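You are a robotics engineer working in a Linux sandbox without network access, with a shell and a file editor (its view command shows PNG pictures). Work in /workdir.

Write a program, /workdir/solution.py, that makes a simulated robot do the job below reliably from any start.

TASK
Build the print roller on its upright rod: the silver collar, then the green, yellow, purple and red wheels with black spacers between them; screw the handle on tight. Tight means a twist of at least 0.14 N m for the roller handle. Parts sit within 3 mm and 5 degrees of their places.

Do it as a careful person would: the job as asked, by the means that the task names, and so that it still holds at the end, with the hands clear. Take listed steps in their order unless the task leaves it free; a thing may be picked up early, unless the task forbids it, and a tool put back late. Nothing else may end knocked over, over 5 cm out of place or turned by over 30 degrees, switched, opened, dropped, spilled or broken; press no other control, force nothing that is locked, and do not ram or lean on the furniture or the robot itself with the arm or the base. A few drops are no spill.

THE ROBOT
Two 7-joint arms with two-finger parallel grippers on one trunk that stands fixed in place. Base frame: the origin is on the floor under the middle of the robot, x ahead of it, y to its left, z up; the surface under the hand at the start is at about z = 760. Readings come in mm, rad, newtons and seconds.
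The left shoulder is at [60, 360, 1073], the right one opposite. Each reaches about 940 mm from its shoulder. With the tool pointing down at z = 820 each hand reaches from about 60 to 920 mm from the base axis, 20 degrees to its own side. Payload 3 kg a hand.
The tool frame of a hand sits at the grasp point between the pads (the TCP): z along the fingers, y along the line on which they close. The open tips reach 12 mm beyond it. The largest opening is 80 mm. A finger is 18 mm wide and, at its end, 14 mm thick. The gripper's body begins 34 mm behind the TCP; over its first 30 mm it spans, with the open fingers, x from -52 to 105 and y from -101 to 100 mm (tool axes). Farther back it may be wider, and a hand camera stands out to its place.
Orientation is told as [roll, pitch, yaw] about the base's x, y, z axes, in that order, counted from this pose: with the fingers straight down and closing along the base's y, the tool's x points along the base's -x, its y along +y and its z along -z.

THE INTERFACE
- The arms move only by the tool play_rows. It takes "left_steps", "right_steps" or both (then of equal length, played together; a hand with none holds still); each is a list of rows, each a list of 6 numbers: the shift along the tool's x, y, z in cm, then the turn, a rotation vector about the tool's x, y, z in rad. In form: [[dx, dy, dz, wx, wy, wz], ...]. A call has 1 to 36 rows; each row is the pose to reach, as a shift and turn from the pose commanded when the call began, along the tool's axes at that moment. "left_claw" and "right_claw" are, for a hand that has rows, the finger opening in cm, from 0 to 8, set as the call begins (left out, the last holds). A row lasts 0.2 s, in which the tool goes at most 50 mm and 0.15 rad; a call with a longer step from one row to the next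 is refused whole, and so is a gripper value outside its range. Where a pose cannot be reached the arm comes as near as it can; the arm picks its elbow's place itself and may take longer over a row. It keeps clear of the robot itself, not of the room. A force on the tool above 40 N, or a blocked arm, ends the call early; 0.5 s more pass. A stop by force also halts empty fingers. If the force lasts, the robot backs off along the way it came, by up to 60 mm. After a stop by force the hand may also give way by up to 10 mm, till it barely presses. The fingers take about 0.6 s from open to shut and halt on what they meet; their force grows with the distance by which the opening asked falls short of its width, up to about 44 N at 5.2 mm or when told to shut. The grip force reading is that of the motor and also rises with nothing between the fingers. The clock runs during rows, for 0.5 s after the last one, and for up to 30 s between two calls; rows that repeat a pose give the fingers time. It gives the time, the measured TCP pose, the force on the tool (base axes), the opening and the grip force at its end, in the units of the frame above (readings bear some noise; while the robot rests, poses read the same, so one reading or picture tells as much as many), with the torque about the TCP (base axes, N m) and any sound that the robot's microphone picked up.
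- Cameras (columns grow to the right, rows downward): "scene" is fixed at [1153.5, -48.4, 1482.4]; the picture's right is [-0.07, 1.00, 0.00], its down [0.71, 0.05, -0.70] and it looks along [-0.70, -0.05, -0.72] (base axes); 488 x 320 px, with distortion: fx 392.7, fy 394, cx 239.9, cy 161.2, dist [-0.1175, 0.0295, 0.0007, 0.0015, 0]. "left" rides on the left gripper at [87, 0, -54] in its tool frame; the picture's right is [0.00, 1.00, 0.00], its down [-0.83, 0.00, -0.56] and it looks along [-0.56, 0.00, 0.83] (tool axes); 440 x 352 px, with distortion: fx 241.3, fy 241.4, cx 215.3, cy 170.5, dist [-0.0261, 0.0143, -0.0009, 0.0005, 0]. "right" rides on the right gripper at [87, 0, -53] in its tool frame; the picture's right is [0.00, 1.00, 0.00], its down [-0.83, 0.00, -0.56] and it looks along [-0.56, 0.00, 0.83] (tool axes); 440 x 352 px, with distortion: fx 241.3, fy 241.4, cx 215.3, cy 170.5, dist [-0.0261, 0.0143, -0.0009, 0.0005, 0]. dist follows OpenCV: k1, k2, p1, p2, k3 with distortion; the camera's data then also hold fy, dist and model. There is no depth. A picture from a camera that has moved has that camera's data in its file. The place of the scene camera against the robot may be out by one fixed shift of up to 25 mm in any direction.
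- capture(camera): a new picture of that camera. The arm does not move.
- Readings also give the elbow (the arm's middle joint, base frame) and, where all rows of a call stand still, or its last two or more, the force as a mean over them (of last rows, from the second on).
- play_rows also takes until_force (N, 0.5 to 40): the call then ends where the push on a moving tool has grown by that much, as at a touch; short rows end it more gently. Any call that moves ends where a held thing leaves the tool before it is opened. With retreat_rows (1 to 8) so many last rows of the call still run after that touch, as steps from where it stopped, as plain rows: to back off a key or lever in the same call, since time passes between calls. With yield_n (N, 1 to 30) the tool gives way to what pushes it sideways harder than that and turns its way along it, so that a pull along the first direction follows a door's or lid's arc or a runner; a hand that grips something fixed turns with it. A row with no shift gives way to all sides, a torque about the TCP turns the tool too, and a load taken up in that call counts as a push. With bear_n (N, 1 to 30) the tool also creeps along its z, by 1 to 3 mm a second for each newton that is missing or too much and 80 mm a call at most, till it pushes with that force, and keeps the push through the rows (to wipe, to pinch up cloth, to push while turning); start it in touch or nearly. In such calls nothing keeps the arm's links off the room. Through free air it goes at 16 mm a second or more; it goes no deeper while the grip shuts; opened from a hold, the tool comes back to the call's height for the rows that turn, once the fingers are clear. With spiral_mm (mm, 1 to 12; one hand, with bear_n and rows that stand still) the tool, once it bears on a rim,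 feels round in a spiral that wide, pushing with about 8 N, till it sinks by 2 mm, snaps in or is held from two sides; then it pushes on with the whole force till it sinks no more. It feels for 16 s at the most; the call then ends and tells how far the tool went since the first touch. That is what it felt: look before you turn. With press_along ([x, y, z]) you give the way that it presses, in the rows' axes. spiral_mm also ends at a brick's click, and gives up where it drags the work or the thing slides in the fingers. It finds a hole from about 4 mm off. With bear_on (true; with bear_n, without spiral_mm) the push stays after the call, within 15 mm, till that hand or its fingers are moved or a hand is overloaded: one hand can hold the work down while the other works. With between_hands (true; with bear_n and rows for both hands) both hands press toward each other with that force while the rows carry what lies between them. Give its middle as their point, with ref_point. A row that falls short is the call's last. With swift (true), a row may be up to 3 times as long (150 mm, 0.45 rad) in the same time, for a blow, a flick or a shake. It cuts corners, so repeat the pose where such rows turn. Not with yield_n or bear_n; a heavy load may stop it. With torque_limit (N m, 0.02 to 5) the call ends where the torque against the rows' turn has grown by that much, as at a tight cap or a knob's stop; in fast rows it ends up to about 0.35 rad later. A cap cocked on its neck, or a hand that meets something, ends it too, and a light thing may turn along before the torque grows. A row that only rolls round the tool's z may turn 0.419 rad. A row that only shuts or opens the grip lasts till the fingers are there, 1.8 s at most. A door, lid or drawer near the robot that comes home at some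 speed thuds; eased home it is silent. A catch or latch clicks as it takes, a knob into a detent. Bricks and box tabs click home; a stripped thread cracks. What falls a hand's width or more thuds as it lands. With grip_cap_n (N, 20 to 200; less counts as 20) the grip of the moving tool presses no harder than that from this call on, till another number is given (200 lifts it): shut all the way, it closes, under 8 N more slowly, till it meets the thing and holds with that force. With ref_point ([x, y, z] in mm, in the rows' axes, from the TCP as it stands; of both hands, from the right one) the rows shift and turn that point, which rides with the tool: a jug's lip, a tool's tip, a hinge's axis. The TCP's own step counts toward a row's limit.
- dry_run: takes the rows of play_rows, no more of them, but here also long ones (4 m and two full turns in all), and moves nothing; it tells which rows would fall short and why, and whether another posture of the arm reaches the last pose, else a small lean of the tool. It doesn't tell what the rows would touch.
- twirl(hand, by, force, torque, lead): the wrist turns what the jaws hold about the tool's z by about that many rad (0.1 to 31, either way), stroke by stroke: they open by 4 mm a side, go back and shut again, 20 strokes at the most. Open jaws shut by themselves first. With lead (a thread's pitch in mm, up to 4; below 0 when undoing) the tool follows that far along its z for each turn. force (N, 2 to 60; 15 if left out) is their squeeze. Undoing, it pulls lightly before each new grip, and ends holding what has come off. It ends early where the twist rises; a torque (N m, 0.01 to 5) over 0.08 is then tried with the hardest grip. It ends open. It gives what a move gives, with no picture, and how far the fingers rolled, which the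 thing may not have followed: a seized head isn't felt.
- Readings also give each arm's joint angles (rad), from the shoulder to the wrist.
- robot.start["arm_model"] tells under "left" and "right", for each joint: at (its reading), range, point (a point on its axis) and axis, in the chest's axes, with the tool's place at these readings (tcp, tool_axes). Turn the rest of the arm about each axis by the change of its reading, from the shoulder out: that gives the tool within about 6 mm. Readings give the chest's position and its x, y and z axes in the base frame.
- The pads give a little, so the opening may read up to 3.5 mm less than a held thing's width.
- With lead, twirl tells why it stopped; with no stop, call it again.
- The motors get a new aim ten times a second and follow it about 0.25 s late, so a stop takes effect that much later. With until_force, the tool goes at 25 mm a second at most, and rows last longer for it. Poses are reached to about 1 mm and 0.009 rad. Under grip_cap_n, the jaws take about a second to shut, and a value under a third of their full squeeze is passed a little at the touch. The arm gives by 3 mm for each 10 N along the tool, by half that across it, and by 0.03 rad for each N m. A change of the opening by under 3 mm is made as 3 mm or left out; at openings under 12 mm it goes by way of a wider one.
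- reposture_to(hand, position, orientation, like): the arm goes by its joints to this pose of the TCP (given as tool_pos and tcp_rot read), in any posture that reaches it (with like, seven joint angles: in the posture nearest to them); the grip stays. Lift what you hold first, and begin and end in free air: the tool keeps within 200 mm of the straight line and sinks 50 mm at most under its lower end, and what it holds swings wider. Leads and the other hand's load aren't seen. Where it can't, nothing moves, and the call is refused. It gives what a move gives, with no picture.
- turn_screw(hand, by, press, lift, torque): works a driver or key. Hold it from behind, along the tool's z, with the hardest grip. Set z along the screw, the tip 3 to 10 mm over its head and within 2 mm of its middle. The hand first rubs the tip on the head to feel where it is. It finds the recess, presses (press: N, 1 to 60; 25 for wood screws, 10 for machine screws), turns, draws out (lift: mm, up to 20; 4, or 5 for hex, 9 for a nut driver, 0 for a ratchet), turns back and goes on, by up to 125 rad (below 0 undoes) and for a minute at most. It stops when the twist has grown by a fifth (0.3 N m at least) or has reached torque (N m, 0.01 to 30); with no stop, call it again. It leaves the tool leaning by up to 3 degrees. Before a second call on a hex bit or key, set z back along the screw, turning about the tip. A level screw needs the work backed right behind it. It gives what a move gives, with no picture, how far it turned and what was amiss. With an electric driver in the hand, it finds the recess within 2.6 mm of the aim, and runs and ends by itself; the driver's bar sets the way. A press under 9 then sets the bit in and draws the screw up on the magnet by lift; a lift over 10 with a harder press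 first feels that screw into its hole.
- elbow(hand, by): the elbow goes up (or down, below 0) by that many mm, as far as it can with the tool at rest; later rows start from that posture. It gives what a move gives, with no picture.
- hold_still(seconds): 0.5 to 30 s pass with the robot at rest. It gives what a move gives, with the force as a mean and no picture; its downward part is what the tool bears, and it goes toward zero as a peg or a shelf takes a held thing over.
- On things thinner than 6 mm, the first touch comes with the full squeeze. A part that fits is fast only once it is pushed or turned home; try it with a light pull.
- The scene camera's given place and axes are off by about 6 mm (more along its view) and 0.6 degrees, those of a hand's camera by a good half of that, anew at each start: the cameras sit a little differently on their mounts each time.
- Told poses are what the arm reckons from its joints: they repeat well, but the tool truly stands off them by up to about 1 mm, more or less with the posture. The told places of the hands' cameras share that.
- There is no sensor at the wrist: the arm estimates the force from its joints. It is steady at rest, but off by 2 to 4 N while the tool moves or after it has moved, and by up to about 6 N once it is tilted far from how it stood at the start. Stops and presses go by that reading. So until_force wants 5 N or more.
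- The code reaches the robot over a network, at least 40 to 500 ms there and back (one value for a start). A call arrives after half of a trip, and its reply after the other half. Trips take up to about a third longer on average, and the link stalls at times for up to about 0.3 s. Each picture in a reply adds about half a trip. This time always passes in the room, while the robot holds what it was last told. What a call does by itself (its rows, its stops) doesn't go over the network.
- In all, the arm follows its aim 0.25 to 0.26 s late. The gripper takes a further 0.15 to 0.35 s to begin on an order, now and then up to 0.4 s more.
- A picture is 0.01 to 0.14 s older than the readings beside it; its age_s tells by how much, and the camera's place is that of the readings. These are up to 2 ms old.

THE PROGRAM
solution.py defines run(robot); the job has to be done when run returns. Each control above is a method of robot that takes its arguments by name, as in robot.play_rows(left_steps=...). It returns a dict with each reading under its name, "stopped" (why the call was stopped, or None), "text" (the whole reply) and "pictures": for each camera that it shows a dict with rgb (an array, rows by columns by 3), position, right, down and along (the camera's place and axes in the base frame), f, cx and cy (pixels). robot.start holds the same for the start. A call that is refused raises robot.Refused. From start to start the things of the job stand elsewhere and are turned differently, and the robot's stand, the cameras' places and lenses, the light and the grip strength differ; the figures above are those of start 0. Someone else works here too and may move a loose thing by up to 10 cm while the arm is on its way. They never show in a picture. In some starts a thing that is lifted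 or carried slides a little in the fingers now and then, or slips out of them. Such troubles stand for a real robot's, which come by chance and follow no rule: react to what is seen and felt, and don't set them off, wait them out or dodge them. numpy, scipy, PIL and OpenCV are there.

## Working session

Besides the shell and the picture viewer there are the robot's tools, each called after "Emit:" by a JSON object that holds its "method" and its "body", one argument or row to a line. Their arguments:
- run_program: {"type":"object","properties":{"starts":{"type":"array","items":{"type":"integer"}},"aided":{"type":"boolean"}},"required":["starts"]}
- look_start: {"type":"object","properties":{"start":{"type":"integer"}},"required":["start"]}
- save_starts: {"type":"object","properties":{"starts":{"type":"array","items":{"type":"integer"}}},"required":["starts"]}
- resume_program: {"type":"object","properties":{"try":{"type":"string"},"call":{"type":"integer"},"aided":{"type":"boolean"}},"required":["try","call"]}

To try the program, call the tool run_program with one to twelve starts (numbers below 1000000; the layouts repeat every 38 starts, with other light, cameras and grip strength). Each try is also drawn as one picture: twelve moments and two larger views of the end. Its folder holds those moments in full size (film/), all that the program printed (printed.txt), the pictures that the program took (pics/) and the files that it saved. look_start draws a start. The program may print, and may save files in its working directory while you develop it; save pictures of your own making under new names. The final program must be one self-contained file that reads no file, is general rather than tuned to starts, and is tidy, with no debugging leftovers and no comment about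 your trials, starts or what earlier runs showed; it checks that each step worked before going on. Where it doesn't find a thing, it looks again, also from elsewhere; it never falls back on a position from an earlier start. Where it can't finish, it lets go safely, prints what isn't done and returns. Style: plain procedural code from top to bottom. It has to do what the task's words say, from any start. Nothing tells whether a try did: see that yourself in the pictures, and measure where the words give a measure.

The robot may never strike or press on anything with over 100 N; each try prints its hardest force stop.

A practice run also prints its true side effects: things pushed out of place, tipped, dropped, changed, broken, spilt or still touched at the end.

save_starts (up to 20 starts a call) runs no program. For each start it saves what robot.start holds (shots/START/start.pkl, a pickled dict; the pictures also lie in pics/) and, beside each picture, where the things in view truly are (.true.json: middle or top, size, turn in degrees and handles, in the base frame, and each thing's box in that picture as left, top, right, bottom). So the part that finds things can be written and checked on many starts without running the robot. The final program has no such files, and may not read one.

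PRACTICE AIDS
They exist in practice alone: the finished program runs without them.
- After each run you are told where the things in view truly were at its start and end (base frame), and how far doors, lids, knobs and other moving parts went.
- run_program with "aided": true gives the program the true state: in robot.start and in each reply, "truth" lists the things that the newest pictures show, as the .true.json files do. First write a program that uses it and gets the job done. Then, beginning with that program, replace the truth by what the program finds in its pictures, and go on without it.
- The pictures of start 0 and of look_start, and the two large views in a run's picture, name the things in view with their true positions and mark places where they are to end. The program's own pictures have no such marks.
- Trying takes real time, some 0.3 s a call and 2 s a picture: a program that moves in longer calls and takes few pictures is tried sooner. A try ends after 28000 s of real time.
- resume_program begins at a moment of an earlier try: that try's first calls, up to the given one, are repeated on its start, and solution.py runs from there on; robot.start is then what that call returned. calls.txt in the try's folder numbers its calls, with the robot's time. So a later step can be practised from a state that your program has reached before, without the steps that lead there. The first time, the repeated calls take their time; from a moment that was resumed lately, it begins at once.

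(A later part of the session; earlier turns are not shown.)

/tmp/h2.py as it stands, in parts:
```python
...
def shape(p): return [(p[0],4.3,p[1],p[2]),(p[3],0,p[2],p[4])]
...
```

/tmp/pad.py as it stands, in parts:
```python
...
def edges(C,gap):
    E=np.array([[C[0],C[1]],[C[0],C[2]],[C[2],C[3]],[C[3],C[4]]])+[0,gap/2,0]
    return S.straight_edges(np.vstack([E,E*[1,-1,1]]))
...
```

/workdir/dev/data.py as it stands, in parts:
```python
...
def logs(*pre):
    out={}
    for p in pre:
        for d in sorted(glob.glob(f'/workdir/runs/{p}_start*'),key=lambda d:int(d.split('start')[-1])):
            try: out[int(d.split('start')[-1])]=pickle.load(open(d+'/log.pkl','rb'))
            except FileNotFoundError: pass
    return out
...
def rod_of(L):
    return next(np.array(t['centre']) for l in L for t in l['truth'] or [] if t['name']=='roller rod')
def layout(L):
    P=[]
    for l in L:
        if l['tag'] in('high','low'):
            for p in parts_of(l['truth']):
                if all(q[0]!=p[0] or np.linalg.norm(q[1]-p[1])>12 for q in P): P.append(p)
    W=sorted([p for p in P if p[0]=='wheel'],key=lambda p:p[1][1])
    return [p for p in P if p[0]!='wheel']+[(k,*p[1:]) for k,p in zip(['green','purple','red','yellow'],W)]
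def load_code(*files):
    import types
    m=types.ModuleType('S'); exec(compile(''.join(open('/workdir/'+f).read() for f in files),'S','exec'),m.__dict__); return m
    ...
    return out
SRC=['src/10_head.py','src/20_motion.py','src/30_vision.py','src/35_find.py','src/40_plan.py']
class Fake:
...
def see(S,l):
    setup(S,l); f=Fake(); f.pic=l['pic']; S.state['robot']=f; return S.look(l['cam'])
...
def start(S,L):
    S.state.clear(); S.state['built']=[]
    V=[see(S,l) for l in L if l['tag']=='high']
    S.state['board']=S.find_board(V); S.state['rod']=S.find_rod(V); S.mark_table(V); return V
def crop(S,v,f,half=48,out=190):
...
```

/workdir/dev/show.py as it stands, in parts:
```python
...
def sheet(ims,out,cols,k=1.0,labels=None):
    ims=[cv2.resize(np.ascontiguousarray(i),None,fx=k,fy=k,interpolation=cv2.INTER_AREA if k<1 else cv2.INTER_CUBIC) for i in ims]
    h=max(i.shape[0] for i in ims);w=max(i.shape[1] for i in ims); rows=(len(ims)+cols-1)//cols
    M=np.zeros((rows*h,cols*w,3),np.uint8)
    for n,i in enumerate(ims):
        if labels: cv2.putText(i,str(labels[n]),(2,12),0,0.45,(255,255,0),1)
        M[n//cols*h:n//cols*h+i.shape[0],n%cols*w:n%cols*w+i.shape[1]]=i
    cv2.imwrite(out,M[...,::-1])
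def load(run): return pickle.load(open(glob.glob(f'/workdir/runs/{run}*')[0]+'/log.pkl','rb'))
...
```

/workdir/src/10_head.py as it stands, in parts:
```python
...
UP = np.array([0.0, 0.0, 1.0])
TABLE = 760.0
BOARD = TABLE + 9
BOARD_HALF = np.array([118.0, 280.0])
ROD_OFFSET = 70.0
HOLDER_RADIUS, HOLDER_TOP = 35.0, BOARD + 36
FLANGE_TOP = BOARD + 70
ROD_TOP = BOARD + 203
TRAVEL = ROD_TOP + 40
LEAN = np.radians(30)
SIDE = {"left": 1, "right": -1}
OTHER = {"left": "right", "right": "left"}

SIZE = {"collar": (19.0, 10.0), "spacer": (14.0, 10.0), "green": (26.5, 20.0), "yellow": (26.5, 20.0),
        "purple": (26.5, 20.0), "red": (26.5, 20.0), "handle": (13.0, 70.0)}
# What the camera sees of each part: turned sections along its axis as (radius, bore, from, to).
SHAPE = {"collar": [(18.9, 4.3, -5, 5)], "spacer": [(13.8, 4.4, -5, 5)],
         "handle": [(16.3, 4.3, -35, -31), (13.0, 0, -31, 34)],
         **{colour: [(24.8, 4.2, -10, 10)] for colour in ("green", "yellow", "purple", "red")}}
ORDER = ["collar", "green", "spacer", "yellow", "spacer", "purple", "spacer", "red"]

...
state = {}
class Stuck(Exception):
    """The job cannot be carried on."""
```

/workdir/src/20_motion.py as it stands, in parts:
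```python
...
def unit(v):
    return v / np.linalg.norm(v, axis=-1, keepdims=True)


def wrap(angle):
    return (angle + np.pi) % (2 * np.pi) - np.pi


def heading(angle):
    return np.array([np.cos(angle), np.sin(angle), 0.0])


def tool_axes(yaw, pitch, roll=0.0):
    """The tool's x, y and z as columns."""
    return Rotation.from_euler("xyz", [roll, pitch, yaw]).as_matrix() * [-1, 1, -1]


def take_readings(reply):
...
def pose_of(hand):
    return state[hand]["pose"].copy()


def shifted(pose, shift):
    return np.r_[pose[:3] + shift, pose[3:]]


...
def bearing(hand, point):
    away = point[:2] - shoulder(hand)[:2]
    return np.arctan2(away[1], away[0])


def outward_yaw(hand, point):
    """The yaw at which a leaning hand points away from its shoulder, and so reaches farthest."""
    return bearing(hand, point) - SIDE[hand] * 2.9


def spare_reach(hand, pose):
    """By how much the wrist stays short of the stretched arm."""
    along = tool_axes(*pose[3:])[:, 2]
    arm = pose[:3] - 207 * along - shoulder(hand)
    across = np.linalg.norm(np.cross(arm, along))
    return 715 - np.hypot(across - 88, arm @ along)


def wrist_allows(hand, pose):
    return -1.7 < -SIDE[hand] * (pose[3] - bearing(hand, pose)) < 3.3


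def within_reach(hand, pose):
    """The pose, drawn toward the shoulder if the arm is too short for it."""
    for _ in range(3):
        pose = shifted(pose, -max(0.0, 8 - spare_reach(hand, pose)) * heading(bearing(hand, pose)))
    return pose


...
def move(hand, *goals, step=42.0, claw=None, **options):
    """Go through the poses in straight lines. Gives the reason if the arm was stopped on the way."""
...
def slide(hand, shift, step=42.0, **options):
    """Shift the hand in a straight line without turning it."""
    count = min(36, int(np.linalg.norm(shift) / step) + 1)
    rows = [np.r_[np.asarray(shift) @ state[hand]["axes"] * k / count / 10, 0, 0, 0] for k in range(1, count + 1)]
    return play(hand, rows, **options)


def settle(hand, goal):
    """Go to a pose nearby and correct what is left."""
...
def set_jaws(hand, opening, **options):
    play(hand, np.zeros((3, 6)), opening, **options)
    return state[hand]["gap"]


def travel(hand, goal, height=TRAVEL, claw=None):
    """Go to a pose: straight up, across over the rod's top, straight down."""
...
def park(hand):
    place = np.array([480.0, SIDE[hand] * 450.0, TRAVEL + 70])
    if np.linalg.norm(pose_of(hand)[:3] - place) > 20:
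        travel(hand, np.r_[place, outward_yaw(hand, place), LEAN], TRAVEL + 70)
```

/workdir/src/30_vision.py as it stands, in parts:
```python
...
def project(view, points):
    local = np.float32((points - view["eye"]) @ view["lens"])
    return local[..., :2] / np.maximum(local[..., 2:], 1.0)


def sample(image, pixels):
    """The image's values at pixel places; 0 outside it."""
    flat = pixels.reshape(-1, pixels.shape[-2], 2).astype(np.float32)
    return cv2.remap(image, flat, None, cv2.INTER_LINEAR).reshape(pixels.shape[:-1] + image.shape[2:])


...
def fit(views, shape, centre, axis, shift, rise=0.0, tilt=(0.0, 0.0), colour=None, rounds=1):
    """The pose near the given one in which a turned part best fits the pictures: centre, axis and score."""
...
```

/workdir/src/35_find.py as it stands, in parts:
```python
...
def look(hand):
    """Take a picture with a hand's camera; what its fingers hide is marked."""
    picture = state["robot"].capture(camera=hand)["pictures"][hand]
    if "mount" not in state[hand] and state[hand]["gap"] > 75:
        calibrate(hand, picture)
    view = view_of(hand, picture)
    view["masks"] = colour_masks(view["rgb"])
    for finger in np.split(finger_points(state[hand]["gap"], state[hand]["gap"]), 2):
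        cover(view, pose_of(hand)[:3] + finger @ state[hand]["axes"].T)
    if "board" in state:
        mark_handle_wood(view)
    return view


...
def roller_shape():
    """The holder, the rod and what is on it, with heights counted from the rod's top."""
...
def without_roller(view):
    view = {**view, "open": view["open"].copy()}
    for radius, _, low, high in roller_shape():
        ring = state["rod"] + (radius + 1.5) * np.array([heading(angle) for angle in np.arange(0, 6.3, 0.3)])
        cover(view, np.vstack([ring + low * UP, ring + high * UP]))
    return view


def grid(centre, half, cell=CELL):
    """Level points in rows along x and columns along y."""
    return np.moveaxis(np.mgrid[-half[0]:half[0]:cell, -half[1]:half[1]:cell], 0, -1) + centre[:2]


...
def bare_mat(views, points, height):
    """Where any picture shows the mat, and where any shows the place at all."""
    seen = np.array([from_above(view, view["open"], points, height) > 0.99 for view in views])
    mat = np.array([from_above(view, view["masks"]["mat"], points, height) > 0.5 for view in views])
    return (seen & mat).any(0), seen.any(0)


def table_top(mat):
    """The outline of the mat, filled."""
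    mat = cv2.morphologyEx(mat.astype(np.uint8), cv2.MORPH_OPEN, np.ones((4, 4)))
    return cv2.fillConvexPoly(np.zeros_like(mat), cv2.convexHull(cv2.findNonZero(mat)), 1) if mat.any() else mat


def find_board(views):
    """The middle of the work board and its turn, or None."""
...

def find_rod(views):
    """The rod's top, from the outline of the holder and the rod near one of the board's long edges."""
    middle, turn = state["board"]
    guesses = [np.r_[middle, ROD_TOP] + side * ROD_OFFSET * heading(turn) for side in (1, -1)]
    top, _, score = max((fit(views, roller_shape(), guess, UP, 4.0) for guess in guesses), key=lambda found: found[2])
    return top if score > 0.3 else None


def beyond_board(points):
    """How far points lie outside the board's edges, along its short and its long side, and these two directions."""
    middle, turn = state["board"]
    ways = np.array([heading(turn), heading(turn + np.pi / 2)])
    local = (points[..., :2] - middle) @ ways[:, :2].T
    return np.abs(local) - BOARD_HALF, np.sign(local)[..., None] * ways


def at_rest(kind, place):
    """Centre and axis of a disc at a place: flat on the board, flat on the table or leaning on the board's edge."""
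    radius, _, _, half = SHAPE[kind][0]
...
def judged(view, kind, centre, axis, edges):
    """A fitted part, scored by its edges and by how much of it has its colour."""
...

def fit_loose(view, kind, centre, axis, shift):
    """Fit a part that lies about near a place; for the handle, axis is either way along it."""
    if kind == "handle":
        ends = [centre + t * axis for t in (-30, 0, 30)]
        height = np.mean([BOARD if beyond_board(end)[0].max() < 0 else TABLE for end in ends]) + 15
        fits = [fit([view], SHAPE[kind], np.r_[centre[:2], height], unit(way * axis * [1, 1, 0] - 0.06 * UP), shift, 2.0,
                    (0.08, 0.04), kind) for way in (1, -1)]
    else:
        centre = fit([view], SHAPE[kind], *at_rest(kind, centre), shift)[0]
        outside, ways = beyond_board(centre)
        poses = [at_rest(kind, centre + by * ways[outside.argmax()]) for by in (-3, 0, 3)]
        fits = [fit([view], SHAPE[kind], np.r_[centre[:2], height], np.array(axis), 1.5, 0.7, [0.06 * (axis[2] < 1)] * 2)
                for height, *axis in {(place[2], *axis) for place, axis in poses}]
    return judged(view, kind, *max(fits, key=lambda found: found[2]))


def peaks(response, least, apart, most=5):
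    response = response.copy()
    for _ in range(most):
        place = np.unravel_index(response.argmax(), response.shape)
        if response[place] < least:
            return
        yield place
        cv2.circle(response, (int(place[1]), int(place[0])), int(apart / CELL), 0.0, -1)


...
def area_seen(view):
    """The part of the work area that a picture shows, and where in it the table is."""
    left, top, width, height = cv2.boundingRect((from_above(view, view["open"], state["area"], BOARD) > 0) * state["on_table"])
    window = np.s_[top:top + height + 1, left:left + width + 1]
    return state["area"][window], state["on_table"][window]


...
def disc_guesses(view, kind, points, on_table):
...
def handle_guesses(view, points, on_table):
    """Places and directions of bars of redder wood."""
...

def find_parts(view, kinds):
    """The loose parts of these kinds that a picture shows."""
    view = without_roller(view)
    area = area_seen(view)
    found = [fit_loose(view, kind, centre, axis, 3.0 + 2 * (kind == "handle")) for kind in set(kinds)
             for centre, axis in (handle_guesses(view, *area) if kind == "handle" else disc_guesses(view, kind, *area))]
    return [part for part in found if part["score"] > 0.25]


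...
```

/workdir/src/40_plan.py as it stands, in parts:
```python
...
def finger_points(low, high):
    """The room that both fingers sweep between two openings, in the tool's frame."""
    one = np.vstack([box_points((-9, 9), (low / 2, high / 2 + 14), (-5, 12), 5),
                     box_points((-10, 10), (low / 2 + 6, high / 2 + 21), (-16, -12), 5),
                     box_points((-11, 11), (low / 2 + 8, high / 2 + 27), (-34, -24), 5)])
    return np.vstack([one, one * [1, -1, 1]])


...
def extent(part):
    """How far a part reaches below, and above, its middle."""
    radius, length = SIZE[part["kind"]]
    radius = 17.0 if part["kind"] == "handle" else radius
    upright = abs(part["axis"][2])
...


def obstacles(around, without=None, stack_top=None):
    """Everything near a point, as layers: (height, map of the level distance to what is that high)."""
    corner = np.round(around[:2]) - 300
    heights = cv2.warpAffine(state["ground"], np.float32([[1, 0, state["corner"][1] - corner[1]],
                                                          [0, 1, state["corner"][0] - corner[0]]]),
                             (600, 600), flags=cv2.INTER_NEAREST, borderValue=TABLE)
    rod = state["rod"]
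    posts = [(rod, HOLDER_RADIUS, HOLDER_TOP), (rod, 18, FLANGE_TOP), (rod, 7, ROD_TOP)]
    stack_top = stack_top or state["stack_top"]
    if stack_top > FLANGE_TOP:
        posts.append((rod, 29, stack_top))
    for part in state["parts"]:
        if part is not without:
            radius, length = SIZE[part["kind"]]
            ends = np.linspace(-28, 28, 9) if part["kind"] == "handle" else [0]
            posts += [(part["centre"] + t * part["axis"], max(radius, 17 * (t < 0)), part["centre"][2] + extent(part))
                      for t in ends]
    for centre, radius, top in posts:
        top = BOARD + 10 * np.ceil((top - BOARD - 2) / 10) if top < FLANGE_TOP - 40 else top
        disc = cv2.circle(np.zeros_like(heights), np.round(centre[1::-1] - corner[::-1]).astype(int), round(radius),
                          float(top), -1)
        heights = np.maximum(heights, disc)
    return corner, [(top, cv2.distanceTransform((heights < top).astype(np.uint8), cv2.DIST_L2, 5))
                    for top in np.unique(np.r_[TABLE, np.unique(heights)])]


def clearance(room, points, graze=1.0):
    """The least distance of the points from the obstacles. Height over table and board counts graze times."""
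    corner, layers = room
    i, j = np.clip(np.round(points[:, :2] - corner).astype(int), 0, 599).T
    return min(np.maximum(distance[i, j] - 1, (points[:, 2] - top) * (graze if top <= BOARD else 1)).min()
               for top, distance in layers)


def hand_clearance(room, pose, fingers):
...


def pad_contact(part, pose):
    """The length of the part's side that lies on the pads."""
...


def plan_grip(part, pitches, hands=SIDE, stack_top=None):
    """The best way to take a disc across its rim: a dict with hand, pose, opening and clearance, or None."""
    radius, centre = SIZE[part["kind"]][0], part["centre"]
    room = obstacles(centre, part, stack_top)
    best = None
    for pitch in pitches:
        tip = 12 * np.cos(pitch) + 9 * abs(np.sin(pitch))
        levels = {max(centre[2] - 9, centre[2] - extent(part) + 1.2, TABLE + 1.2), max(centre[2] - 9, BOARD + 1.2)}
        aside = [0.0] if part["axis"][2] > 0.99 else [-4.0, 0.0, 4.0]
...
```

```bash
cd /workdir; cp -r src /tmp/src_backup1; python3 - <<'E'
s=open('src/10_head.py').read()
s=s.replace('''SHAPE = {"collar": [(18.9, 4.3, -5, 5)], "spacer": [(13.8, 4.4, -5, 5)],''','''SHAPE = {"collar": [(18.8, 4.5, -5, 5)], "spacer": [(13.8, 4.6, -5, 5)],''').replace("[(24.8, 4.2, -10, 10)]","[(24.7, 4.3, -10, 10)]")
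s=s.replace('"purple", "spacer", "red"]','"purple", "spacer", "red", "handle"]')
s=s.replace('''LEAN = np.radians(30)
''','''LEAN = np.radians(30)
STANDING_PITCH = np.radians(74)
THREAD_LEAD = 1.25
''')
open('src/10_head.py','w').write(s)

s=open('src/35_find.py').read()
old=s[s.index('def find_rod'):s.index('def beyond_board')]
new='''def find_rod(views):
    """The rod's top, from the outline of the holder and the rod near one of the board's long edges."""
    middle, turn = state["board"]
    fits = [fit(views, roller_shape(), np.r_[middle, ROD_TOP] + side * ROD_OFFSET * heading(turn), UP, 4.0, rounds=2)
            for side in (1, -1)]
    top, _, score = max(fits, key=lambda found: found[2])
    return top if score > 0.3 else None


def measure_rod(view, shift):
    """Place the rod by its tip in a picture from above it. Tells whether the tip was seen."""
    tip, _, score = fit([view], [(3.3, 0, -0.1, 0), (4.0, 0, -1.1, -1)], state["rod"], UP, shift, colour="collar", rounds=3)
    if score > 0.4:
        state["rod"] = tip
    return score > 0.4


'''
s=s.replace(old,new)
old=s[s.index('def fit_loose'):s.index('def peaks')]
new='''def fit_loose(view, kind, centre, axis):
    """Fit a part that lies about near a place; for a lying handle, axis is either way along it."""
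    if kind == "handle" and axis[2] > 0.9:
        fits = [fit([view], SHAPE[kind], centre, UP, 4.0, colour=kind, rounds=3)]
    elif kind == "handle":
        ends = [centre + t * axis for t in (-30, 0, 30)]
        height = np.mean([BOARD if beyond_board(end)[0].max() < 0 else TABLE for end in ends]) + 15
        fits = [fit([view], SHAPE[kind], np.r_[centre[:2], height], unit(way * axis * [1, 1, 0] - 0.06 * UP), 4.0, 2.0,
                    (0.08, 0.04), kind, rounds=2) for way in (1, -1)]
    else:
        centre = fit([view], SHAPE[kind], *at_rest(kind, centre), 3.0)[0]
        outside, ways = beyond_board(centre)
        poses = [at_rest(kind, centre + by * ways[outside.argmax()]) for by in (-3, 0, 3)]
        fits = [fit([view], SHAPE[kind], np.r_[centre[:2], height], np.array(axis), 1.5, 0.7, [0.06 * (axis[2] < 1)] * 2)
                for height, *axis in {(place[2], *axis) for place, axis in poses}]
    return judged(view, kind, *max(fits, key=lambda found: found[2]))


'''
s=s.replace(old,new)
old=s[s.index('def find_parts'):]
new='''def spine(part):
    """Points along a part's axis that its radius sweeps."""
    return part["centre"] + np.outer(np.linspace(-28, 28, 9) if part["kind"] == "handle" else 0, part["axis"])


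def distance_to(part, points):
    """How far points lie from a part's side, seen from above."""
    return np.linalg.norm(points[:, None, :2] - spine(part)[:, :2], axis=2).min(1) - SIZE[part["kind"]][0]


def note_parts(view):
    """Bring the list of loose parts up to date with a picture."""
    view = without_roller(view)
    area, wanted = area_seen(view), ORDER[len(state["built"]):]
    guesses = [(kind, *guess) for kind in SIZE if kind in wanted
               for guess in (handle_guesses(view, *area) if kind == "handle" else disc_guesses(view, kind, *area))]
    for part in state["parts"]:
        now = judged(view, part["kind"], part["centre"], part["axis"], 1.0)
        if now["seen"] > 0.6:
            part["score"] *= 0.85 if now["score"] > 0.4 and now["range"] > 220 else 0.2
            if part["kind"] == "handle" or now["range"] < 220:
                guesses.append((part["kind"], part["centre"], part["axis"]))
    found = [part for part in (fit_loose(view, *guess) for guess in guesses) if part["seen"] > 0.5]
    parts = []
    for part in sorted(state["parts"] + found, key=lambda part: -part["score"]):
        missing = wanted.count(part["kind"]) > [other["kind"] for other in parts].count(part["kind"])
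        apart = all(distance_to(other, spine(part)).min() > 0.5 * SIZE[part["kind"]][0] for other in parts)
        if apart and part["score"] > (0.2 if missing else 0.58):
            parts.append(part)
            state["clutter"] = state["clutter"][distance_to(part, state["clutter"]) > 18]
    state["parts"] = parts


def note_table(views):
    """Note where the table is around the board, and where other things stand on it."""
    points = state["area"] = grid(state["board"][0] + [50, 0], (240, 540))
    mat, seen = bare_mat(views, points, TABLE)
    state["on_table"] = cv2.dilate(table_top(mat), np.ones((13, 13)))
    covered = table_top(mat) * (seen & ~mat & (beyond_board(points)[0].max(2) > 15))
    state["clutter"] = points[cv2.morphologyEx(covered, cv2.MORPH_OPEN, np.ones((5, 5))) > 0]
'''
s=s.replace(old,new)
open('src/35_find.py','w').write(s)

s=open('src/40_plan.py').read()
old=s[s.index('def obstacles'):s.index('def clearance')]
new='''def obstacles(around, without, clutter=True):
    """Everything near a point, as layers: (height, map of the level distance to what is that high)."""
    corner = np.round(around[:2]) - 400
    heights = np.where(beyond_board(grid(corner + 400, (400, 400), 1))[0].max(2) < 0, BOARD, TABLE).astype(np.float32)
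    rod = state["rod"]
    posts = [(rod, radius + 2, ROD_TOP + high) for radius, _, _, high in roller_shape()]
    posts += [(place, 1, CLUTTER_TOP) for place in state["clutter"] if clutter]
    posts += [(place, SIZE[part["kind"]][0] + 3 * (part["kind"] == "handle"), part["centre"][2] + extent(part))
              for part in state["parts"] if part is not without for place in spine(part)]
    for place, radius, top in sorted(posts, key=lambda post: post[2]):
        cv2.circle(heights, np.round(place[1::-1] - corner[::-1]).astype(int), round(radius),
                   BOARD + 5 * np.ceil((top - BOARD - 1.5) / 5), -1)
    return corner, [(top, cv2.distanceTransform((heights < top).astype(np.uint8), cv2.DIST_L2, 5))
                    for top in np.unique(heights)]


'''
s=s.replace(old,new).replace("0, 599).T","0, 799).T")
old=s[s.index('def plan_grip'):]
new='''def upright_pitch(axis):
    """The pitch at which a held part stands upright, from its axis in the tool's frame."""
    return np.arctan2(axis[0], -axis[2])


def ready_for_rod(pitch):
    return abs(pitch - LEAN) < 0.25


def grip_poses(part):
    """Poses, for either hand, in which the pads lie on opposite sides of a part."""
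    centre, axis = part["centre"], part["axis"]
    if part["kind"] == "handle" and axis[2] < 0.9:
        toward_tip = np.arctan2(-axis[1], -axis[0])
        standing = STANDING_PITCH - np.arccos(axis[2])
        ways = [(toward_tip, standing)] + [(toward_tip + turn, pitch) for turn in (0, np.pi) for pitch in (0, LEAN, -LEAN)]
        return [np.r_[centre + along * axis + 2 * UP, way] for way in ways for along in (12, 20, 0)]
    foot = centre[2] - extent(part)
    lowest = centre[2] + 8 if part["kind"] == "handle" else max(centre[2] - 9, foot + 1.2, TABLE + 1.2)
    return [np.r_[centre[:2] + aside * heading(yaw)[:2], level + 12 * np.cos(pitch) + 9 * abs(np.sin(pitch)), yaw, pitch]
            for pitch in np.radians([30, 15, 0, -15]) for yaw in np.radians(np.arange(-180, 180, 8))
            for level in {lowest, max(lowest, BOARD + 1.2)} for aside in ([0] if axis[2] > 0.99 else [-4, 0, 4])]


def grip_merit(hand, pose, part):
    """How well a grip suits the arm, the part and what follows; None if it will not do."""
    axis = part["axis"] @ tool_axes(*pose[3:])
    contact, spare, here = pad_contact(part, pose), spare_reach(hand, pose), pose_of(hand)
    if abs(axis[1]) > 0.25 or contact < 3.5 or spare < 8 or not wrist_allows(hand, pose):
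        return None
    pitch = upright_pitch(axis)
    onward = 8 - 12 * abs(pitch - LEAN) if ready_for_rod(pitch) else 0.0
    if part["kind"] == "handle" and abs(pitch - STANDING_PITCH) < 0.03:
        onward = 12 - abs((pose[:3] - part["centre"]) @ part["axis"] - 12) / 3
    already_there = np.linalg.norm(here[:2] - pose[:2]) < 15 and np.abs(here[3:] - pose[3:]).max() < 0.2
    failures = sum(other == hand and np.linalg.norm(tried[:2] - pose[:2]) < 10 and np.abs(tried[3:] - pose[3:]).max() < 0.25
                   for other, tried in state["failed"])
    return (onward + min(spare, 60) / 15 + np.tanh(SIDE[hand] * pose[1] / 80) - abs(pose[3] - outward_yaw(hand, pose))
            + min(contact, 8) - 12 * abs(axis[1]) + 3 * already_there - 10 * failures)


def plan_grip(part, clutter=True):
    """The best way to take a part: a dict with part, hand, pose, opening and score, or None."""
    room, width = obstacles(part["centre"], part, clutter), 2 * SIZE[part["kind"]][0]
    choices = []
    for pose in grip_poses(part):
        for hand in SIDE:
            middle = bearing(hand, pose) - SIDE[hand] * 0.8
            turned = np.r_[pose[:3], middle + wrap(pose[3] - middle), pose[4]]
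            choices.append((grip_merit(hand, turned, part), hand, turned))
    best = None
    for merit, hand, pose in sorted((choice for choice in choices if choice[0] is not None), key=lambda choice: -choice[0]):
        if best and merit + 20 < best["score"]:
            break
        for room_to_spare in (20, 10):
            clear = hand_clearance(room, pose, finger_points(width, width + room_to_spare))
            score = merit + 6 * np.log(np.clip(clear, 0.1, 14)) + room_to_spare / 5
            if clear > 1.5 and (best is None or score > best["score"]):
                best = {"part": part, "hand": hand, "pose": pose, "opening": width + room_to_spare, "score": score}
    return best


def sideways_yaw(hand, point):
    """The yaw at which a nearly level hand points across the table, as its wrist allows."""
    return bearing(hand, point) + SIDE[hand] * 2.3


def plan_rest(hand, held, pitch):
    """The pose in which a held part rests on the freest spot of the board."""
    middle, turn = state["board"]
    room, part = obstacles(middle, None), {"kind": held["kind"], "axis": tool_axes(0, pitch) @ held["axis"]}
    fingers = finger_points(2 * SIZE[held["kind"]][0], 2 * SIZE[held["kind"]][0] + 20)
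    choices = []
    for x, y in grid(np.zeros(2), BOARD_HALF - 50, 20).reshape(-1, 2):
        spot = np.r_[middle, BOARD + extent(part)] + x * heading(turn) + y * heading(turn + np.pi / 2)
        yaw = sideways_yaw(hand, spot) if pitch > 1 else outward_yaw(hand, spot)
        pose = np.r_[spot - tool_axes(yaw, pitch) @ held["offset"], yaw, pitch]
        free = clearance((room[0], room[1][2:]), np.r_[spot[:2], 0.0][None])
        clear = hand_clearance(room, shifted(pose, 8 * UP), fingers)
        if free > SIZE[held["kind"]][0] + 8 and spare_reach(hand, pose) > 15:
            choices.append((min(free, 130) + 8 * min(clear, 15) - 0.15 * abs(spot[1] - SIDE[hand] * 200), pose))
    if not choices:
        raise Stuck("there is no free spot on the board")
    return max(choices, key=lambda choice: choice[0])[1]
'''
s=s.replace(old,new)
open('src/40_plan.py','w').write(s)
s=open('src/10_head.py').read()
s=s.replace("FLANGE_TOP = BOARD + 70\n","CLUTTER_TOP = TABLE + 40\nFLANGE_TOP = BOARD + 70\n")
open('src/10_head.py','w').write(s)
E
cat > src/50_main.py <<'E'


# ---------------------------------------------------------------- looking round

def viewpoint(hand, place, height):
    """The pose from which a hand's camera looks straight down on a place."""
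    yaw = outward_yaw(hand, place)
    return np.r_[place[:2] + 48 * heading(yaw)[:2], height, yaw, LEAN]


def look_from(hand, place, height=TRAVEL):
    park(OTHER[hand])
    travel(hand, within_reach(hand, viewpoint(hand, place, height)), max(height, TRAVEL), claw=80)
    return look(hand)


def nearer_hand(place):
    return "left" if place[1] > 0 else "right"


def survey_spots(stage):
    """Hands and places for looking over the table; each stage uses others."""
    spots = [[(-20, 90), (-20, 300)], [(-110, 180), (-60, 430), (110, 380), (90, 120)], [(30, 220), (-120, 40)]][stage % 3]
    return [(hand, state["board"][0] + [x, SIDE[hand] * y]) for hand in SIDE for x, y in spots]


def survey():
    """Find the board, the rod, the loose parts and the other things on the table."""
    views = []
    for x, y in ((600, 200), (700, 120), (500, 300)):
        views += [look_from(hand, np.array([x, SIDE[hand] * y]), TRAVEL + 110) for hand in SIDE]
        state["board"] = find_board(views)
        state["rod"] = find_rod(views) if state["board"] else None
        if state["rod"] is not None:
            break
    else:
        raise Stuck("the work board with the rod was not found")
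    for hand in (nearer_hand(state["rod"]), OTHER[nearer_hand(state["rod"])]):
        if measure_rod(look_from(hand, state["rod"], ROD_TOP + 26), 4.0):
            break
    else:
        raise Stuck("the tip of the rod was not found")
    middle, turn = state["board"]
    state["board"] = (state["rod"] - np.sign((state["rod"][:2] - middle) @ heading(turn)[:2]) * ROD_OFFSET * heading(turn))[:2], turn
    close_views = [look_from(*spot) for spot in survey_spots(0)]
    note_table(views + close_views)
    for view in close_views:
        note_parts(view)


def known(kind, sure=False):
    least = 0.0 if not sure else 0.28 if kind == "handle" else 0.5
    return [part for part in state["parts"] if part["kind"] == kind and part["score"] > least]


def look_for(kind):
    """The places where a part of this kind lies; the table is searched till one is clearly seen."""
    for stage in range(3):
        for spot in survey_spots(stage):
            if known(kind, sure=True):
                return known(kind, sure=True)
            note_parts(look_from(*spot))
    if not known(kind):
        raise Stuck(f"the {name_of(kind)} was not found")
    return known(kind)


def name_of(kind):
    return kind if kind in ("collar", "spacer", "handle") else kind + " wheel"


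# ---------------------------------------------------------------- handling the parts

def holds(hand, kind):
    return -5 < state[hand]["gap"] - 2 * SIZE[kind][0] < 3


def measure_held(hand, held, view):
    """Find how a part sits in the fingers now, as its offset and axis in the tool's frame."""
    tcp, axes, kind = pose_of(hand)[:3], state[hand]["axes"], held["kind"]
    fits = [fit([view], SHAPE[kind], tcp + axes @ held["offset"], axes @ held["axis"], shift, rise, (tilt, tilt),
                kind if kind == "handle" else None, rounds=3) for shift, rise, tilt in ((1.5, 0.8, 0.03), (4.0, 4.0, 0.2))]
    centre, axis, score = fits[1] if fits[1][2] > fits[0][2] + 0.03 else fits[0]
    if score > 0.25:
        held.update(offset=(centre - tcp) @ axes, axis=axis @ axes)
    return score > 0.25


def choose_grip(kind):
    parts = look_for(kind)
    for clutter in (True, False):
        grips = [grip for grip in (plan_grip(part, clutter) for part in parts) if grip]
        if grips:
            return max(grips, key=lambda grip: grip["score"])
    raise Stuck(f"there is no room to grip the {name_of(kind)}")


def take(kind):
    """Lift a loose part of this kind. Gives the hand and how the part sits in it."""
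    looked_from = None
    for _ in range(12):
        grip = choose_grip(kind)
        hand, pose, part = grip["hand"], grip["pose"], grip["part"]
        above = shifted(pose, 45 * UP)
        change = above - pose_of(hand)
        if looked_from != hand or np.linalg.norm(change[:3]) > 15 or np.abs(change[3:]).max() > 0.3:
            park(OTHER[hand])
            if travel(hand, above, claw=grip["opening"]):
                state["failed"].append((hand, pose))
            note_parts(look(hand))
            looked_from = hand
            continue
        looked_from = None
        if abs(state[hand]["gap"] - grip["opening"]) > 3:
            set_jaws(hand, grip["opening"])
        if settle(hand, shifted(pose, 25 * UP)):
            slide(hand, pose[:3] - pose_of(hand)[:3], step=12, until_force=7)
        if np.linalg.norm(pose[:3] - pose_of(hand)[:3]) < 3:
            set_jaws(hand, 0)
            axes = state[hand]["axes"]
            held = {"kind": kind, "offset": (part["centre"] - pose_of(hand)[:3]) @ axes * [1, 0, 1],
                    "axis": unit(part["axis"] @ axes * [1, 0, 1])}
            if holds(hand, kind) and not slide(hand, 40 * UP) and holds(hand, kind):
                state["parts"] = [other for other in state["parts"] if other is not part]
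                measure_held(hand, held, look(hand))
                return hand, held
            set_jaws(hand, grip["opening"])
        state["failed"].append((hand, pose))
        slide(hand, (above[2] - pose_of(hand)[2]) * UP)
    raise Stuck(f"the {name_of(kind)} could not be picked up")


def turn_sideways(hand, pose, height):
    """Go to a pose with nearly level fingers; the wrist gets there by way of an upright hand."""
    over = np.r_[pose[:2] + 60 * heading(pose[3])[:2], height]
    return (travel(hand, within_reach(hand, np.r_[over, pose[3] - SIDE[hand], 0.0]), height)
            or move(hand, within_reach(hand, np.r_[over, pose[3], LEAN]), np.r_[pose[:2], height, pose[3:]], pose))


def withdraw(hand):
    """Open the fingers and take them clear of what they held."""
    set_jaws(hand, state[hand]["gap"] + 22)
    here = pose_of(hand)
    if here[4] < 1:
        slide(hand, 45 * UP)
    else:
        back = np.r_[here[:2] + 70 * heading(here[3])[:2], here[2] + 8, here[3:]]
        high = np.r_[back[:2], TRAVEL + 70]
        move(hand, back, np.r_[high, here[3:]], within_reach(hand, np.r_[high, here[3], LEAN]),
             within_reach(hand, np.r_[high, here[3] - SIDE[hand], 0.0]))


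def set_down(hand, held):
    """Put a part on a free spot of the board: upright if the hand can, else lying and pointing a handier way."""
    kind, pitch = held["kind"], upright_pitch(held["axis"])
    if kind == "handle" and abs(pitch - STANDING_PITCH) < 0.25:
        pitch = np.clip(pitch, STANDING_PITCH - 0.15, STANDING_PITCH + 0.05)
    elif kind != "handle" or not ready_for_rod(pitch):
        pitch = np.clip(pitch - np.sign(pitch) * np.pi / 2 * (kind == "handle"), -LEAN, 1.5 * LEAN)
    pose = plan_rest(hand, held, pitch)
    above = shifted(pose, 20 * UP)
    stopped = turn_sideways(hand, above, TRAVEL + 60) if pitch > 1 else travel(hand, above, TRAVEL + 45)
    if holds(hand, kind):
        slide(hand, (pose[2] - 6 - pose_of(hand)[2]) * UP, step=6 if not stopped else 12, until_force=6)
        axes = state[hand]["axes"]
        centre, axis = pose_of(hand)[:3] + axes @ held["offset"], axes @ held["axis"]
        part = {"kind": kind, "axis": UP if axis[2] > 0.8 else axis, "score": 0.6}
        state["parts"].append({**part, "centre": np.r_[centre[:2], BOARD + extent(part)]})
    withdraw(hand)


def stack_top():
    return FLANGE_TOP + sum(SIZE[kind][1] for kind in state["built"])


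def put_on_rod(hand, held):
    """Lower a held part over the rod's tip and let it go. Tells whether it went on."""
    kind = held["kind"]
    half = SIZE[kind][1] / 2
    height = ROD_TOP + 16 + half
    for aim in [(0, 0), (0, 0), (2, 0), (-2, 0), (0, 2), (0, -2), (2, 2), (-2, -2), (2, -2), (-2, 2)]:
        travel(hand, viewpoint(hand, state["rod"], height + 20 * (kind == "handle")), height + 25)
        if not holds(hand, kind):
            return False
        view = look(hand)
        if not (measure_rod(view, 2.0) and measure_held(hand, held, view)):
            height += 5
            continue
        yaw, pitch = pose_of(hand)[3], upright_pitch(held["axis"])
        if not ready_for_rod(pitch):
            break
        pitch = pitch if abs(pitch - LEAN) > (0.03 if kind == "handle" else 0.08) else LEAN
        bore = tool_axes(yaw, pitch) @ (held["offset"] - (half if kind == "handle" else 0) * held["axis"])
        bore[2] -= 0 if kind == "handle" else half
        touching = np.r_[state["rod"] + np.r_[aim, 0] - bore, yaw, pitch]
        if move(hand, shifted(touching, 12 * UP)) or not settle(hand, shifted(touching, 6 * UP)):
            continue
        lowest = max(ROD_TOP - 30, stack_top() + 16, touching[2] - (ROD_TOP - stack_top()) + 1)
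        slide(hand, (lowest - pose_of(hand)[2]) * UP, step=5, until_force=6)
        if not holds(hand, kind) or pose_of(hand)[2] < touching[2] - 3.5:
            withdraw(hand)
            return True
    set_down(hand, held)
    return False


def tops_the_stack(hand, kind):
    """Look down on the roller. Gives the middle of this part if it is the top one, else None."""
    seat = np.r_[state["rod"][:2], stack_top() + SIZE[kind][1] / 2 + 6 * (kind == "handle")]
    view = look_from(hand, state["rod"], max(ROD_TOP + 26, seat[2] + 60))
    centre, _, score = fit([view], SHAPE[kind], seat, UP, 2.0, 6.0, rounds=3)
    if kind == "handle":
        return centre if score > 0.3 and np.linalg.norm(centre - seat) < 12 else None
    ring = project(view, seat + SIZE[kind][1] / 2 * UP + 11 * np.array([heading(angle) for angle in np.arange(0, 6.3, 0.2)]))
    shares = {other: sample(view["masks"][other], ring).mean() for other in [kind] + state["built"][-1:]}
    return centre if shares[kind] > 0.4 and shares[kind] >= max(shares.values()) and centre[2] < seat[2] + 25 else None


def add(kind):
    """Bring a part of this kind onto the rod."""
    state["failed"] = []
    for _ in range(8):
        hand, held = take(kind)
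        if not ready_for_rod(upright_pitch(held["axis"])):
            set_down(hand, held)
        elif put_on_rod(hand, held) and tops_the_stack(hand, kind) is not None:
            return
    raise Stuck(f"the {name_of(kind)} would not go on the rod")


# ---------------------------------------------------------------- screwing the handle on

def hold_roller(hand):
    """Grip the roller's lower handle between the holder and the flange, so that the rod cannot turn."""
    for _ in range(3):
        yaw = sideways_yaw(hand, state["rod"])
        grip = np.r_[state["rod"][:2] + 2 * heading(yaw)[:2], (HOLDER_TOP + FLANGE_TOP) / 2 - 1.5, yaw, np.radians(82)]
        set_jaws(hand, 50)
        if not turn_sideways(hand, shifted(grip, 70 * heading(yaw)), TRAVEL + 70):
            settle(hand, shifted(grip, 35 * heading(yaw)))
            slide(hand, grip[:3] - pose_of(hand)[:3], step=10, until_force=8)
            if np.linalg.norm(grip[:3] - pose_of(hand)[:3]) > 2:
                slide(hand, grip[:3] - pose_of(hand)[:3], step=10, until_force=8)
            if np.linalg.norm(grip[:3] - pose_of(hand)[:3]) < 4:
                set_jaws(hand, 0)
                if holds(hand, "handle"):
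                    return
        withdraw(hand)
    raise Stuck("the roller could not be held")


def handle_middle(hand):
    """Where the handle stands on the rod, seen from above."""
    for height in (1062, 1080):
        travel(hand, viewpoint(hand, state["rod"], height), TRAVEL + 70, claw=80)
        centre, _, score = fit([look(hand)], SHAPE["handle"], state["rod"] + 26 * UP, UP, 3.0, 4.0, rounds=4)
        if score > 0.3:
            return centre
    raise Stuck("the handle is not on the rod")


def turn_till_tight(hand, middle):
    """Turn the handle in strokes till it twice stops the hand. Gives the angle turned and whether it stopped."""
    place, facing = middle + 18 * UP, bearing(hand, middle)
    for pitch, first, last in ((0.0, 1.5, -3.1), (-LEAN / 2, 1.2, -1.2), (-LEAN, 1.0, -1.0)):
        start, end = (np.r_[place, facing + yaw, pitch] for yaw in sorted(SIDE[hand] * np.array([first, last]))[::-1])
        if min(spare_reach(hand, shifted(pose, up * UP)) for pose in (start, end) for up in (0, 40)) > 12:
            break
    aside = np.r_[place[:2] - 160 * heading(facing)[:2], TRAVEL + 75]
    over = shifted(start, 40 * UP)
    if move(hand, np.r_[aside, pose_of(hand)[3:]], np.r_[aside, facing, pitch], np.r_[over[:3], facing, pitch], over, claw=44):
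        raise Stuck("the hand cannot reach the handle")
    turned, stops = 0.0, 0
    while turned < 12 * np.pi and stops < 2:
        if not settle(hand, start):
            raise Stuck("the hand cannot reach the handle")
        set_jaws(hand, 0, grip_cap_n=30)
        if not holds(hand, "handle"):
            raise Stuck("the handle is not between the fingers")
        sink = THREAD_LEAD * (start[3] - end[3]) / (2 * np.pi) + 0.3
        stopped = move(hand, shifted(end, -sink * UP), torque_limit=0.3)
        stroke = start[3] - pose_of(hand)[3]
        turned += max(stroke, 0.3)
        stops = 0 if not stopped or turned < 6 * np.pi else 1 if stroke > 0.8 else stops + 1
        if stops:
            move(hand, pose_of(hand) - [0, 0, 0, 0.2, 0])
        set_jaws(hand, 44)
    move(hand, np.r_[pose_of(hand)[:3], facing, pitch], np.r_[over[:3], facing, pitch], np.r_[aside, facing, pitch])
    return turned, stops == 2


def screw_handle():
    turner = nearer_hand(state["rod"])
    park(turner)
    hold_roller(OTHER[turner])
    for _ in range(2):
        before = handle_middle(turner)
        turned, stopped = turn_till_tight(turner, before)
        sunk = before[2] - handle_middle(turner)[2]
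        if stopped or sunk > 3:
            park(turner)
            withdraw(OTHER[turner])
            return
    raise Stuck("the handle did not take the thread")


def let_go():
    """Leave whatever a hand holds at rest, and take both hands away."""
    for hand in SIDE:
        if state[hand]["gap"] < 75 and pose_of(hand)[2] < TRAVEL + 40:
            withdraw(hand)
    for hand in SIDE:
        park(hand)


def run(robot):
    state.clear()
    state.update(robot=robot, arms=robot.start["arm_model"], chest=robot.start["chest position"], built=[], parts=[])
    take_readings(robot.start)
    try:
        survey()
        for kind in ORDER:
            add(kind)
            state["built"].append(kind)
        screw_handle()
        print("Done: the roller is built and its handle is tight.")
    except (Stuck, robot.Refused) as trouble:
        left = [f"put on the {name_of(kind)}" for kind in ORDER[len(state["built"]):]] + ["screw the handle tight"]
        print(f"Stopped: {trouble}. Not done: {', '.join(left)}.")
    let_go()
E
sed -i 's/    if "board" in state:/    if state.get("board"):/' src/35_find.py
sed -i "s#'src/40_plan.py'\]#'src/40_plan.py','src/50_main.py']#; s/S.mark_table(V)/S.note_table(V)/; s/S.state\['built'\]=\[\]/S.state.update(built=[],parts=[],failed=[])/" dev/data.py
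cat > /tmp/det.py <<'E'
import sys,time; sys.path.insert(0,'/workdir/dev')
from data import *
import cv2; cv2.setNumThreads(1)
from multiprocessing import Pool
S=load_code(*SRC); D=logs('016','017'); st0=pickle.load(open('/workdir/shots/0/start.pkl','rb'))
def job(s):
    L=D[s]; t0=time.time(); V=start(S,L); rod=rod_of(L); P=layout(L)
    S.state.update(arms=st0['arm_model'],chest=st0['chest position'])
    l=[l for l in L if l['tag']=='rod'][int(rod[1]<=0)]; ok=S.measure_rod(see(S,l),4.0)
    S.state['board']=(S.state['rod'][:2]-[70,0],S.state['board'][1])
    W=[see(S,l) for l in L if l['tag']=='low']; S.note_table(V+W)
    for v in W: S.note_parts(v)
    msg='%d rod %s %s'%(s,ok,(S.state['rod']-rod)[:2].round(1)); used=set()
    for p in S.state['parts']:
        e,j=min((np.linalg.norm((c-p['centre'])[:2]),j) for j,(k,c,t) in enumerate(P) if k==p['kind'])
        msg+=' %s%.2f/%s'%(p['kind'][0],p['score'],'%.0f'%e if e<9 else 'FALSE'); 
        if e<9: used.add(j)
    msg+=' missing %s t %.0f'%([P[j][0] for j in range(len(P)) if j not in used],time.time()-t0)
    t0=time.time(); msg+='\n     '
    for kind in S.ORDER:
        G=[g for g in (S.plan_grip(p) for p in S.known(kind,True)) if g]
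        if G:
            g=max(G,key=lambda g:g['score']); S.state['parts']=[p for p in S.state['parts'] if p is not g['part']]
            msg+=' %s:%s%.0f/%.0f/%.0f'%(kind[0],g['hand'][0],np.degrees(g['pose'][4]),np.degrees(S.upright_pitch(g['part']['axis']@S.tool_axes(*g['pose'][3:]))),g['score'])
        else: msg+=' %s:NONE'%kind
        S.state['built'].append(kind)
    im=np.zeros(S.state['area'].shape[:2]+(3,),np.uint8); im[S.state['on_table']>0]=(0,60,120); ij=((S.state['clutter']-S.state['area'][0,0])/1.5).round().astype(int); im[ij[:,0],ij[:,1]]=255; im[S.beyond_board(S.state['area'])[0].max(2)<0]=(150,110,60)
    return msg+' t %.0f'%(time.time()-t0),im[::2,::2]
if __name__=='__main__':
    R=Pool(2).map(job,list(D))
    for m,_ in R: print(m)
    sheet([r[1] for r in R],'/tmp/m1.png',4,1,list(D))
E
time python3 /tmp/det.py
```

```text
1 rod True [ 0.8 -0.3] g0.87/1 r0.82/2 s0.80/1 s0.79/2 y0.77/1 p0.75/2 s0.74/2 c0.73/1 h0.44/2 missing [] t 8
      c:r30/30/39 g:r30/30/40 s:l30/30/39 y:l30/30/40 s:l30/30/39 p:r30/30/40 s:r30/30/35 r:l30/30/40 h:r-21/74/43 t 4
2 rod True [ 0.9 -0.1] g0.87/2 r0.84/0 c0.81/1 s0.80/1 s0.80/2 p0.76/2 y0.73/3 s0.65/2 h0.52/1 missing [] t 8
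      c:r30/30/36 g:r30/30/40 s:l30/30/39 y:l30/30/41 s:l30/30/39 p:r30/30/40 s:r0/0/27 r:l30/30/39 h:r0/-95/31 t 3
3 rod True [-0.1  0.1] g0.86/1 r0.82/1 y0.75/2 c0.74/2 s0.73/1 s0.70/1 p0.70/1 s0.66/2 h0.33/2 missing [] t 8
      c:r30/30/39 g:r30/30/41 s:r30/30/39 y:l30/30/40 s:r30/30/39 p:r-15/-15/31 s:l30/30/38 r:r30/30/31 h:r0/-94/31 t 3
9 rod True [ 0.8 -0.1] g0.86/1 c0.84/1 r0.81/1 s0.78/1 y0.73/1 p0.71/2 s0.70/2 s0.69/2 h0.54/1 missing [] t 8
      c:r0/0/32 g:r30/30/39 s:r30/30/39 y:l30/30/41 s:l30/30/39 p:r30/30/40 spacer:NONE r:l30/30/40 h:l-18/74/41 t 5
0 rod True [ 0.5 -0.2] g0.87/2 r0.85/1 s0.80/2 c0.79/2 p0.75/2 s0.73/1 s0.67/2 y0.63/2 h0.46/1 missing [] t 8
      c:r30/30/39 g:r30/30/40 s:l30/30/39 y:l30/30/41 s:l0/28/33 p:r30/30/36 s:r0/0/29 r:r30/30/37 h:r0/96/32 t 4
4 rod True [-0.6  0.5] g0.87/2 r0.81/2 s0.77/2 s0.77/1 s0.76/3 c0.74/1 p0.74/3 y0.73/0 h0.55/1 missing [] t 8
      c:r30/30/39 g:r30/30/40 s:r30/30/39 y:l30/30/41 s:l30/30/39 p:r30/30/36 s:l30/30/35 r:l30/30/40 h:r30/-63/28 t 4
6 rod True [-0.6  0.7] g0.86/1 r0.80/2 s0.77/0 p0.74/1 s0.72/2 s0.71/1 y0.70/1 c0.69/2 h0.48/1 missing [] t 8
      c:r30/30/39 g:r30/30/40 s:l30/30/39 y:l30/30/41 s:r30/30/39 p:r30/30/41 s:l30/30/39 r:l30/30/36 handle:NONE t 3
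7 rod True [-0.  -0.3] g0.87/2 r0.81/1 s0.79/2 c0.74/2 p0.73/2 y0.72/1 s0.70/1 s0.70/2 h0.57/1 missing [] t 8
      c:r30/30/39 g:r30/30/40 s:r30/30/39 y:l30/30/41 s:l30/30/39 p:r30/30/40 s:l30/30/39 r:l30/30/41 h:r0/95/33 t 3
10 rod True [ 0.5 -0.5] g0.87/1 r0.83/1 c0.79/1 y0.76/2 s0.75/2 p0.75/1 s0.75/2 s0.70/1 h0.59/2 missing [] t 8
      c:r30/30/39 g:r30/30/40 s:l30/30/39 y:l30/30/41 s:r30/30/37 p:r30/30/37 s:r0/32/36 r:l30/30/40 h:l-18/74/36 t 4
12 rod True [ 0.2 -0.4] g0.87/0 r0.81/0 s0.77/1 c0.77/1 y0.76/1 p0.74/0 s0.72/1 s0.72/1 h0.55/2 missing [] t 7
      c:r30/30/35 g:r30/30/40 s:l30/30/39 y:l30/30/41 s:l30/30/39 p:r30/30/40 s:l30/30/35 r:l30/30/41 h:r0/95/33 t 3
14 rod True [ 0.2 -1. ] g0.86/1 r0.82/0 c0.74/1 p0.74/1 y0.72/1 s0.71/2 s0.66/2 s0.60/0 h0.39/0 missing [] t 8
      c:r30/30/39 g:r30/30/41 s:l30/30/39 y:l30/30/40 s:l30/30/36 p:l30/30/37 s:l-15/17/23 r:l30/30/40 h:r-22/74/41 t 4
16 rod True [ 0.7 -1.4] g0.87/1 r0.83/1 s0.77/1 s0.76/1 p0.75/1 y0.75/2 c0.71/1 s0.67/1 h0.57/2 missing [] t 7
      c:r30/30/38 g:r30/30/41 s:r30/30/39 y:l30/30/41 s:l30/30/39 p:r30/30/40 s:l30/30/39 red:NONE h:r0/-93/31 t 3
18 rod True [0.4 0.7] g0.87/1 r0.83/1 y0.79/2 s0.75/1 c0.72/1 p0.72/2 s0.69/2 s0.69/1 h0.30/3 missing [] t 7
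      c:r30/30/39 g:r30/30/39 s:r30/30/39 y:l15/31/39 s:r30/30/38 p:r30/30/37 s:r0/23/35 r:r30/30/39 h:r-19/74/42 t 4
19 rod True [-0.3  0.8] g0.88/2 r0.82/2 c0.81/2 s0.80/3 p0.76/3 y0.76/1 s0.74/3 s0.73/2 h0.50/2 missing [] t 8
      c:r30/30/37 g:r30/30/39 s:l30/30/39 y:l15/28/38 s:r30/30/39 p:r30/30/33 s:l0/24/28 r:l30/30/40 handle:NONE t 4
22 rod True [0.  0.5] g0.86/1 r0.80/2 c0.76/2 y0.74/1 p0.72/2 s0.66/2 s0.66/2 s0.62/2 h0.58/3 missing [] t 8
      c:r30/30/39 g:r30/30/40 s:l30/30/39 y:l30/30/40 s:r30/30/37 p:r30/30/40 s:r-15/25/27 r:l30/30/40 h:r-21/74/37 t 4
24 rod True [0.3 0.1] g0.86/2 r0.82/4 c0.78/1 s0.77/3 p0.74/3 y0.74/0 s0.74/2 s0.72/3 h0.42/2 missing [] t 8
      c:r30/30/39 g:r30/30/41 s:r30/30/38 y:l30/30/41 s:l30/30/35 p:r30/30/38 s:l30/30/36 r:l30/30/39 h:l-30/-124/25 t 3
real	1m32.498s
user	2m59.595s
sys	0m2.550s
```

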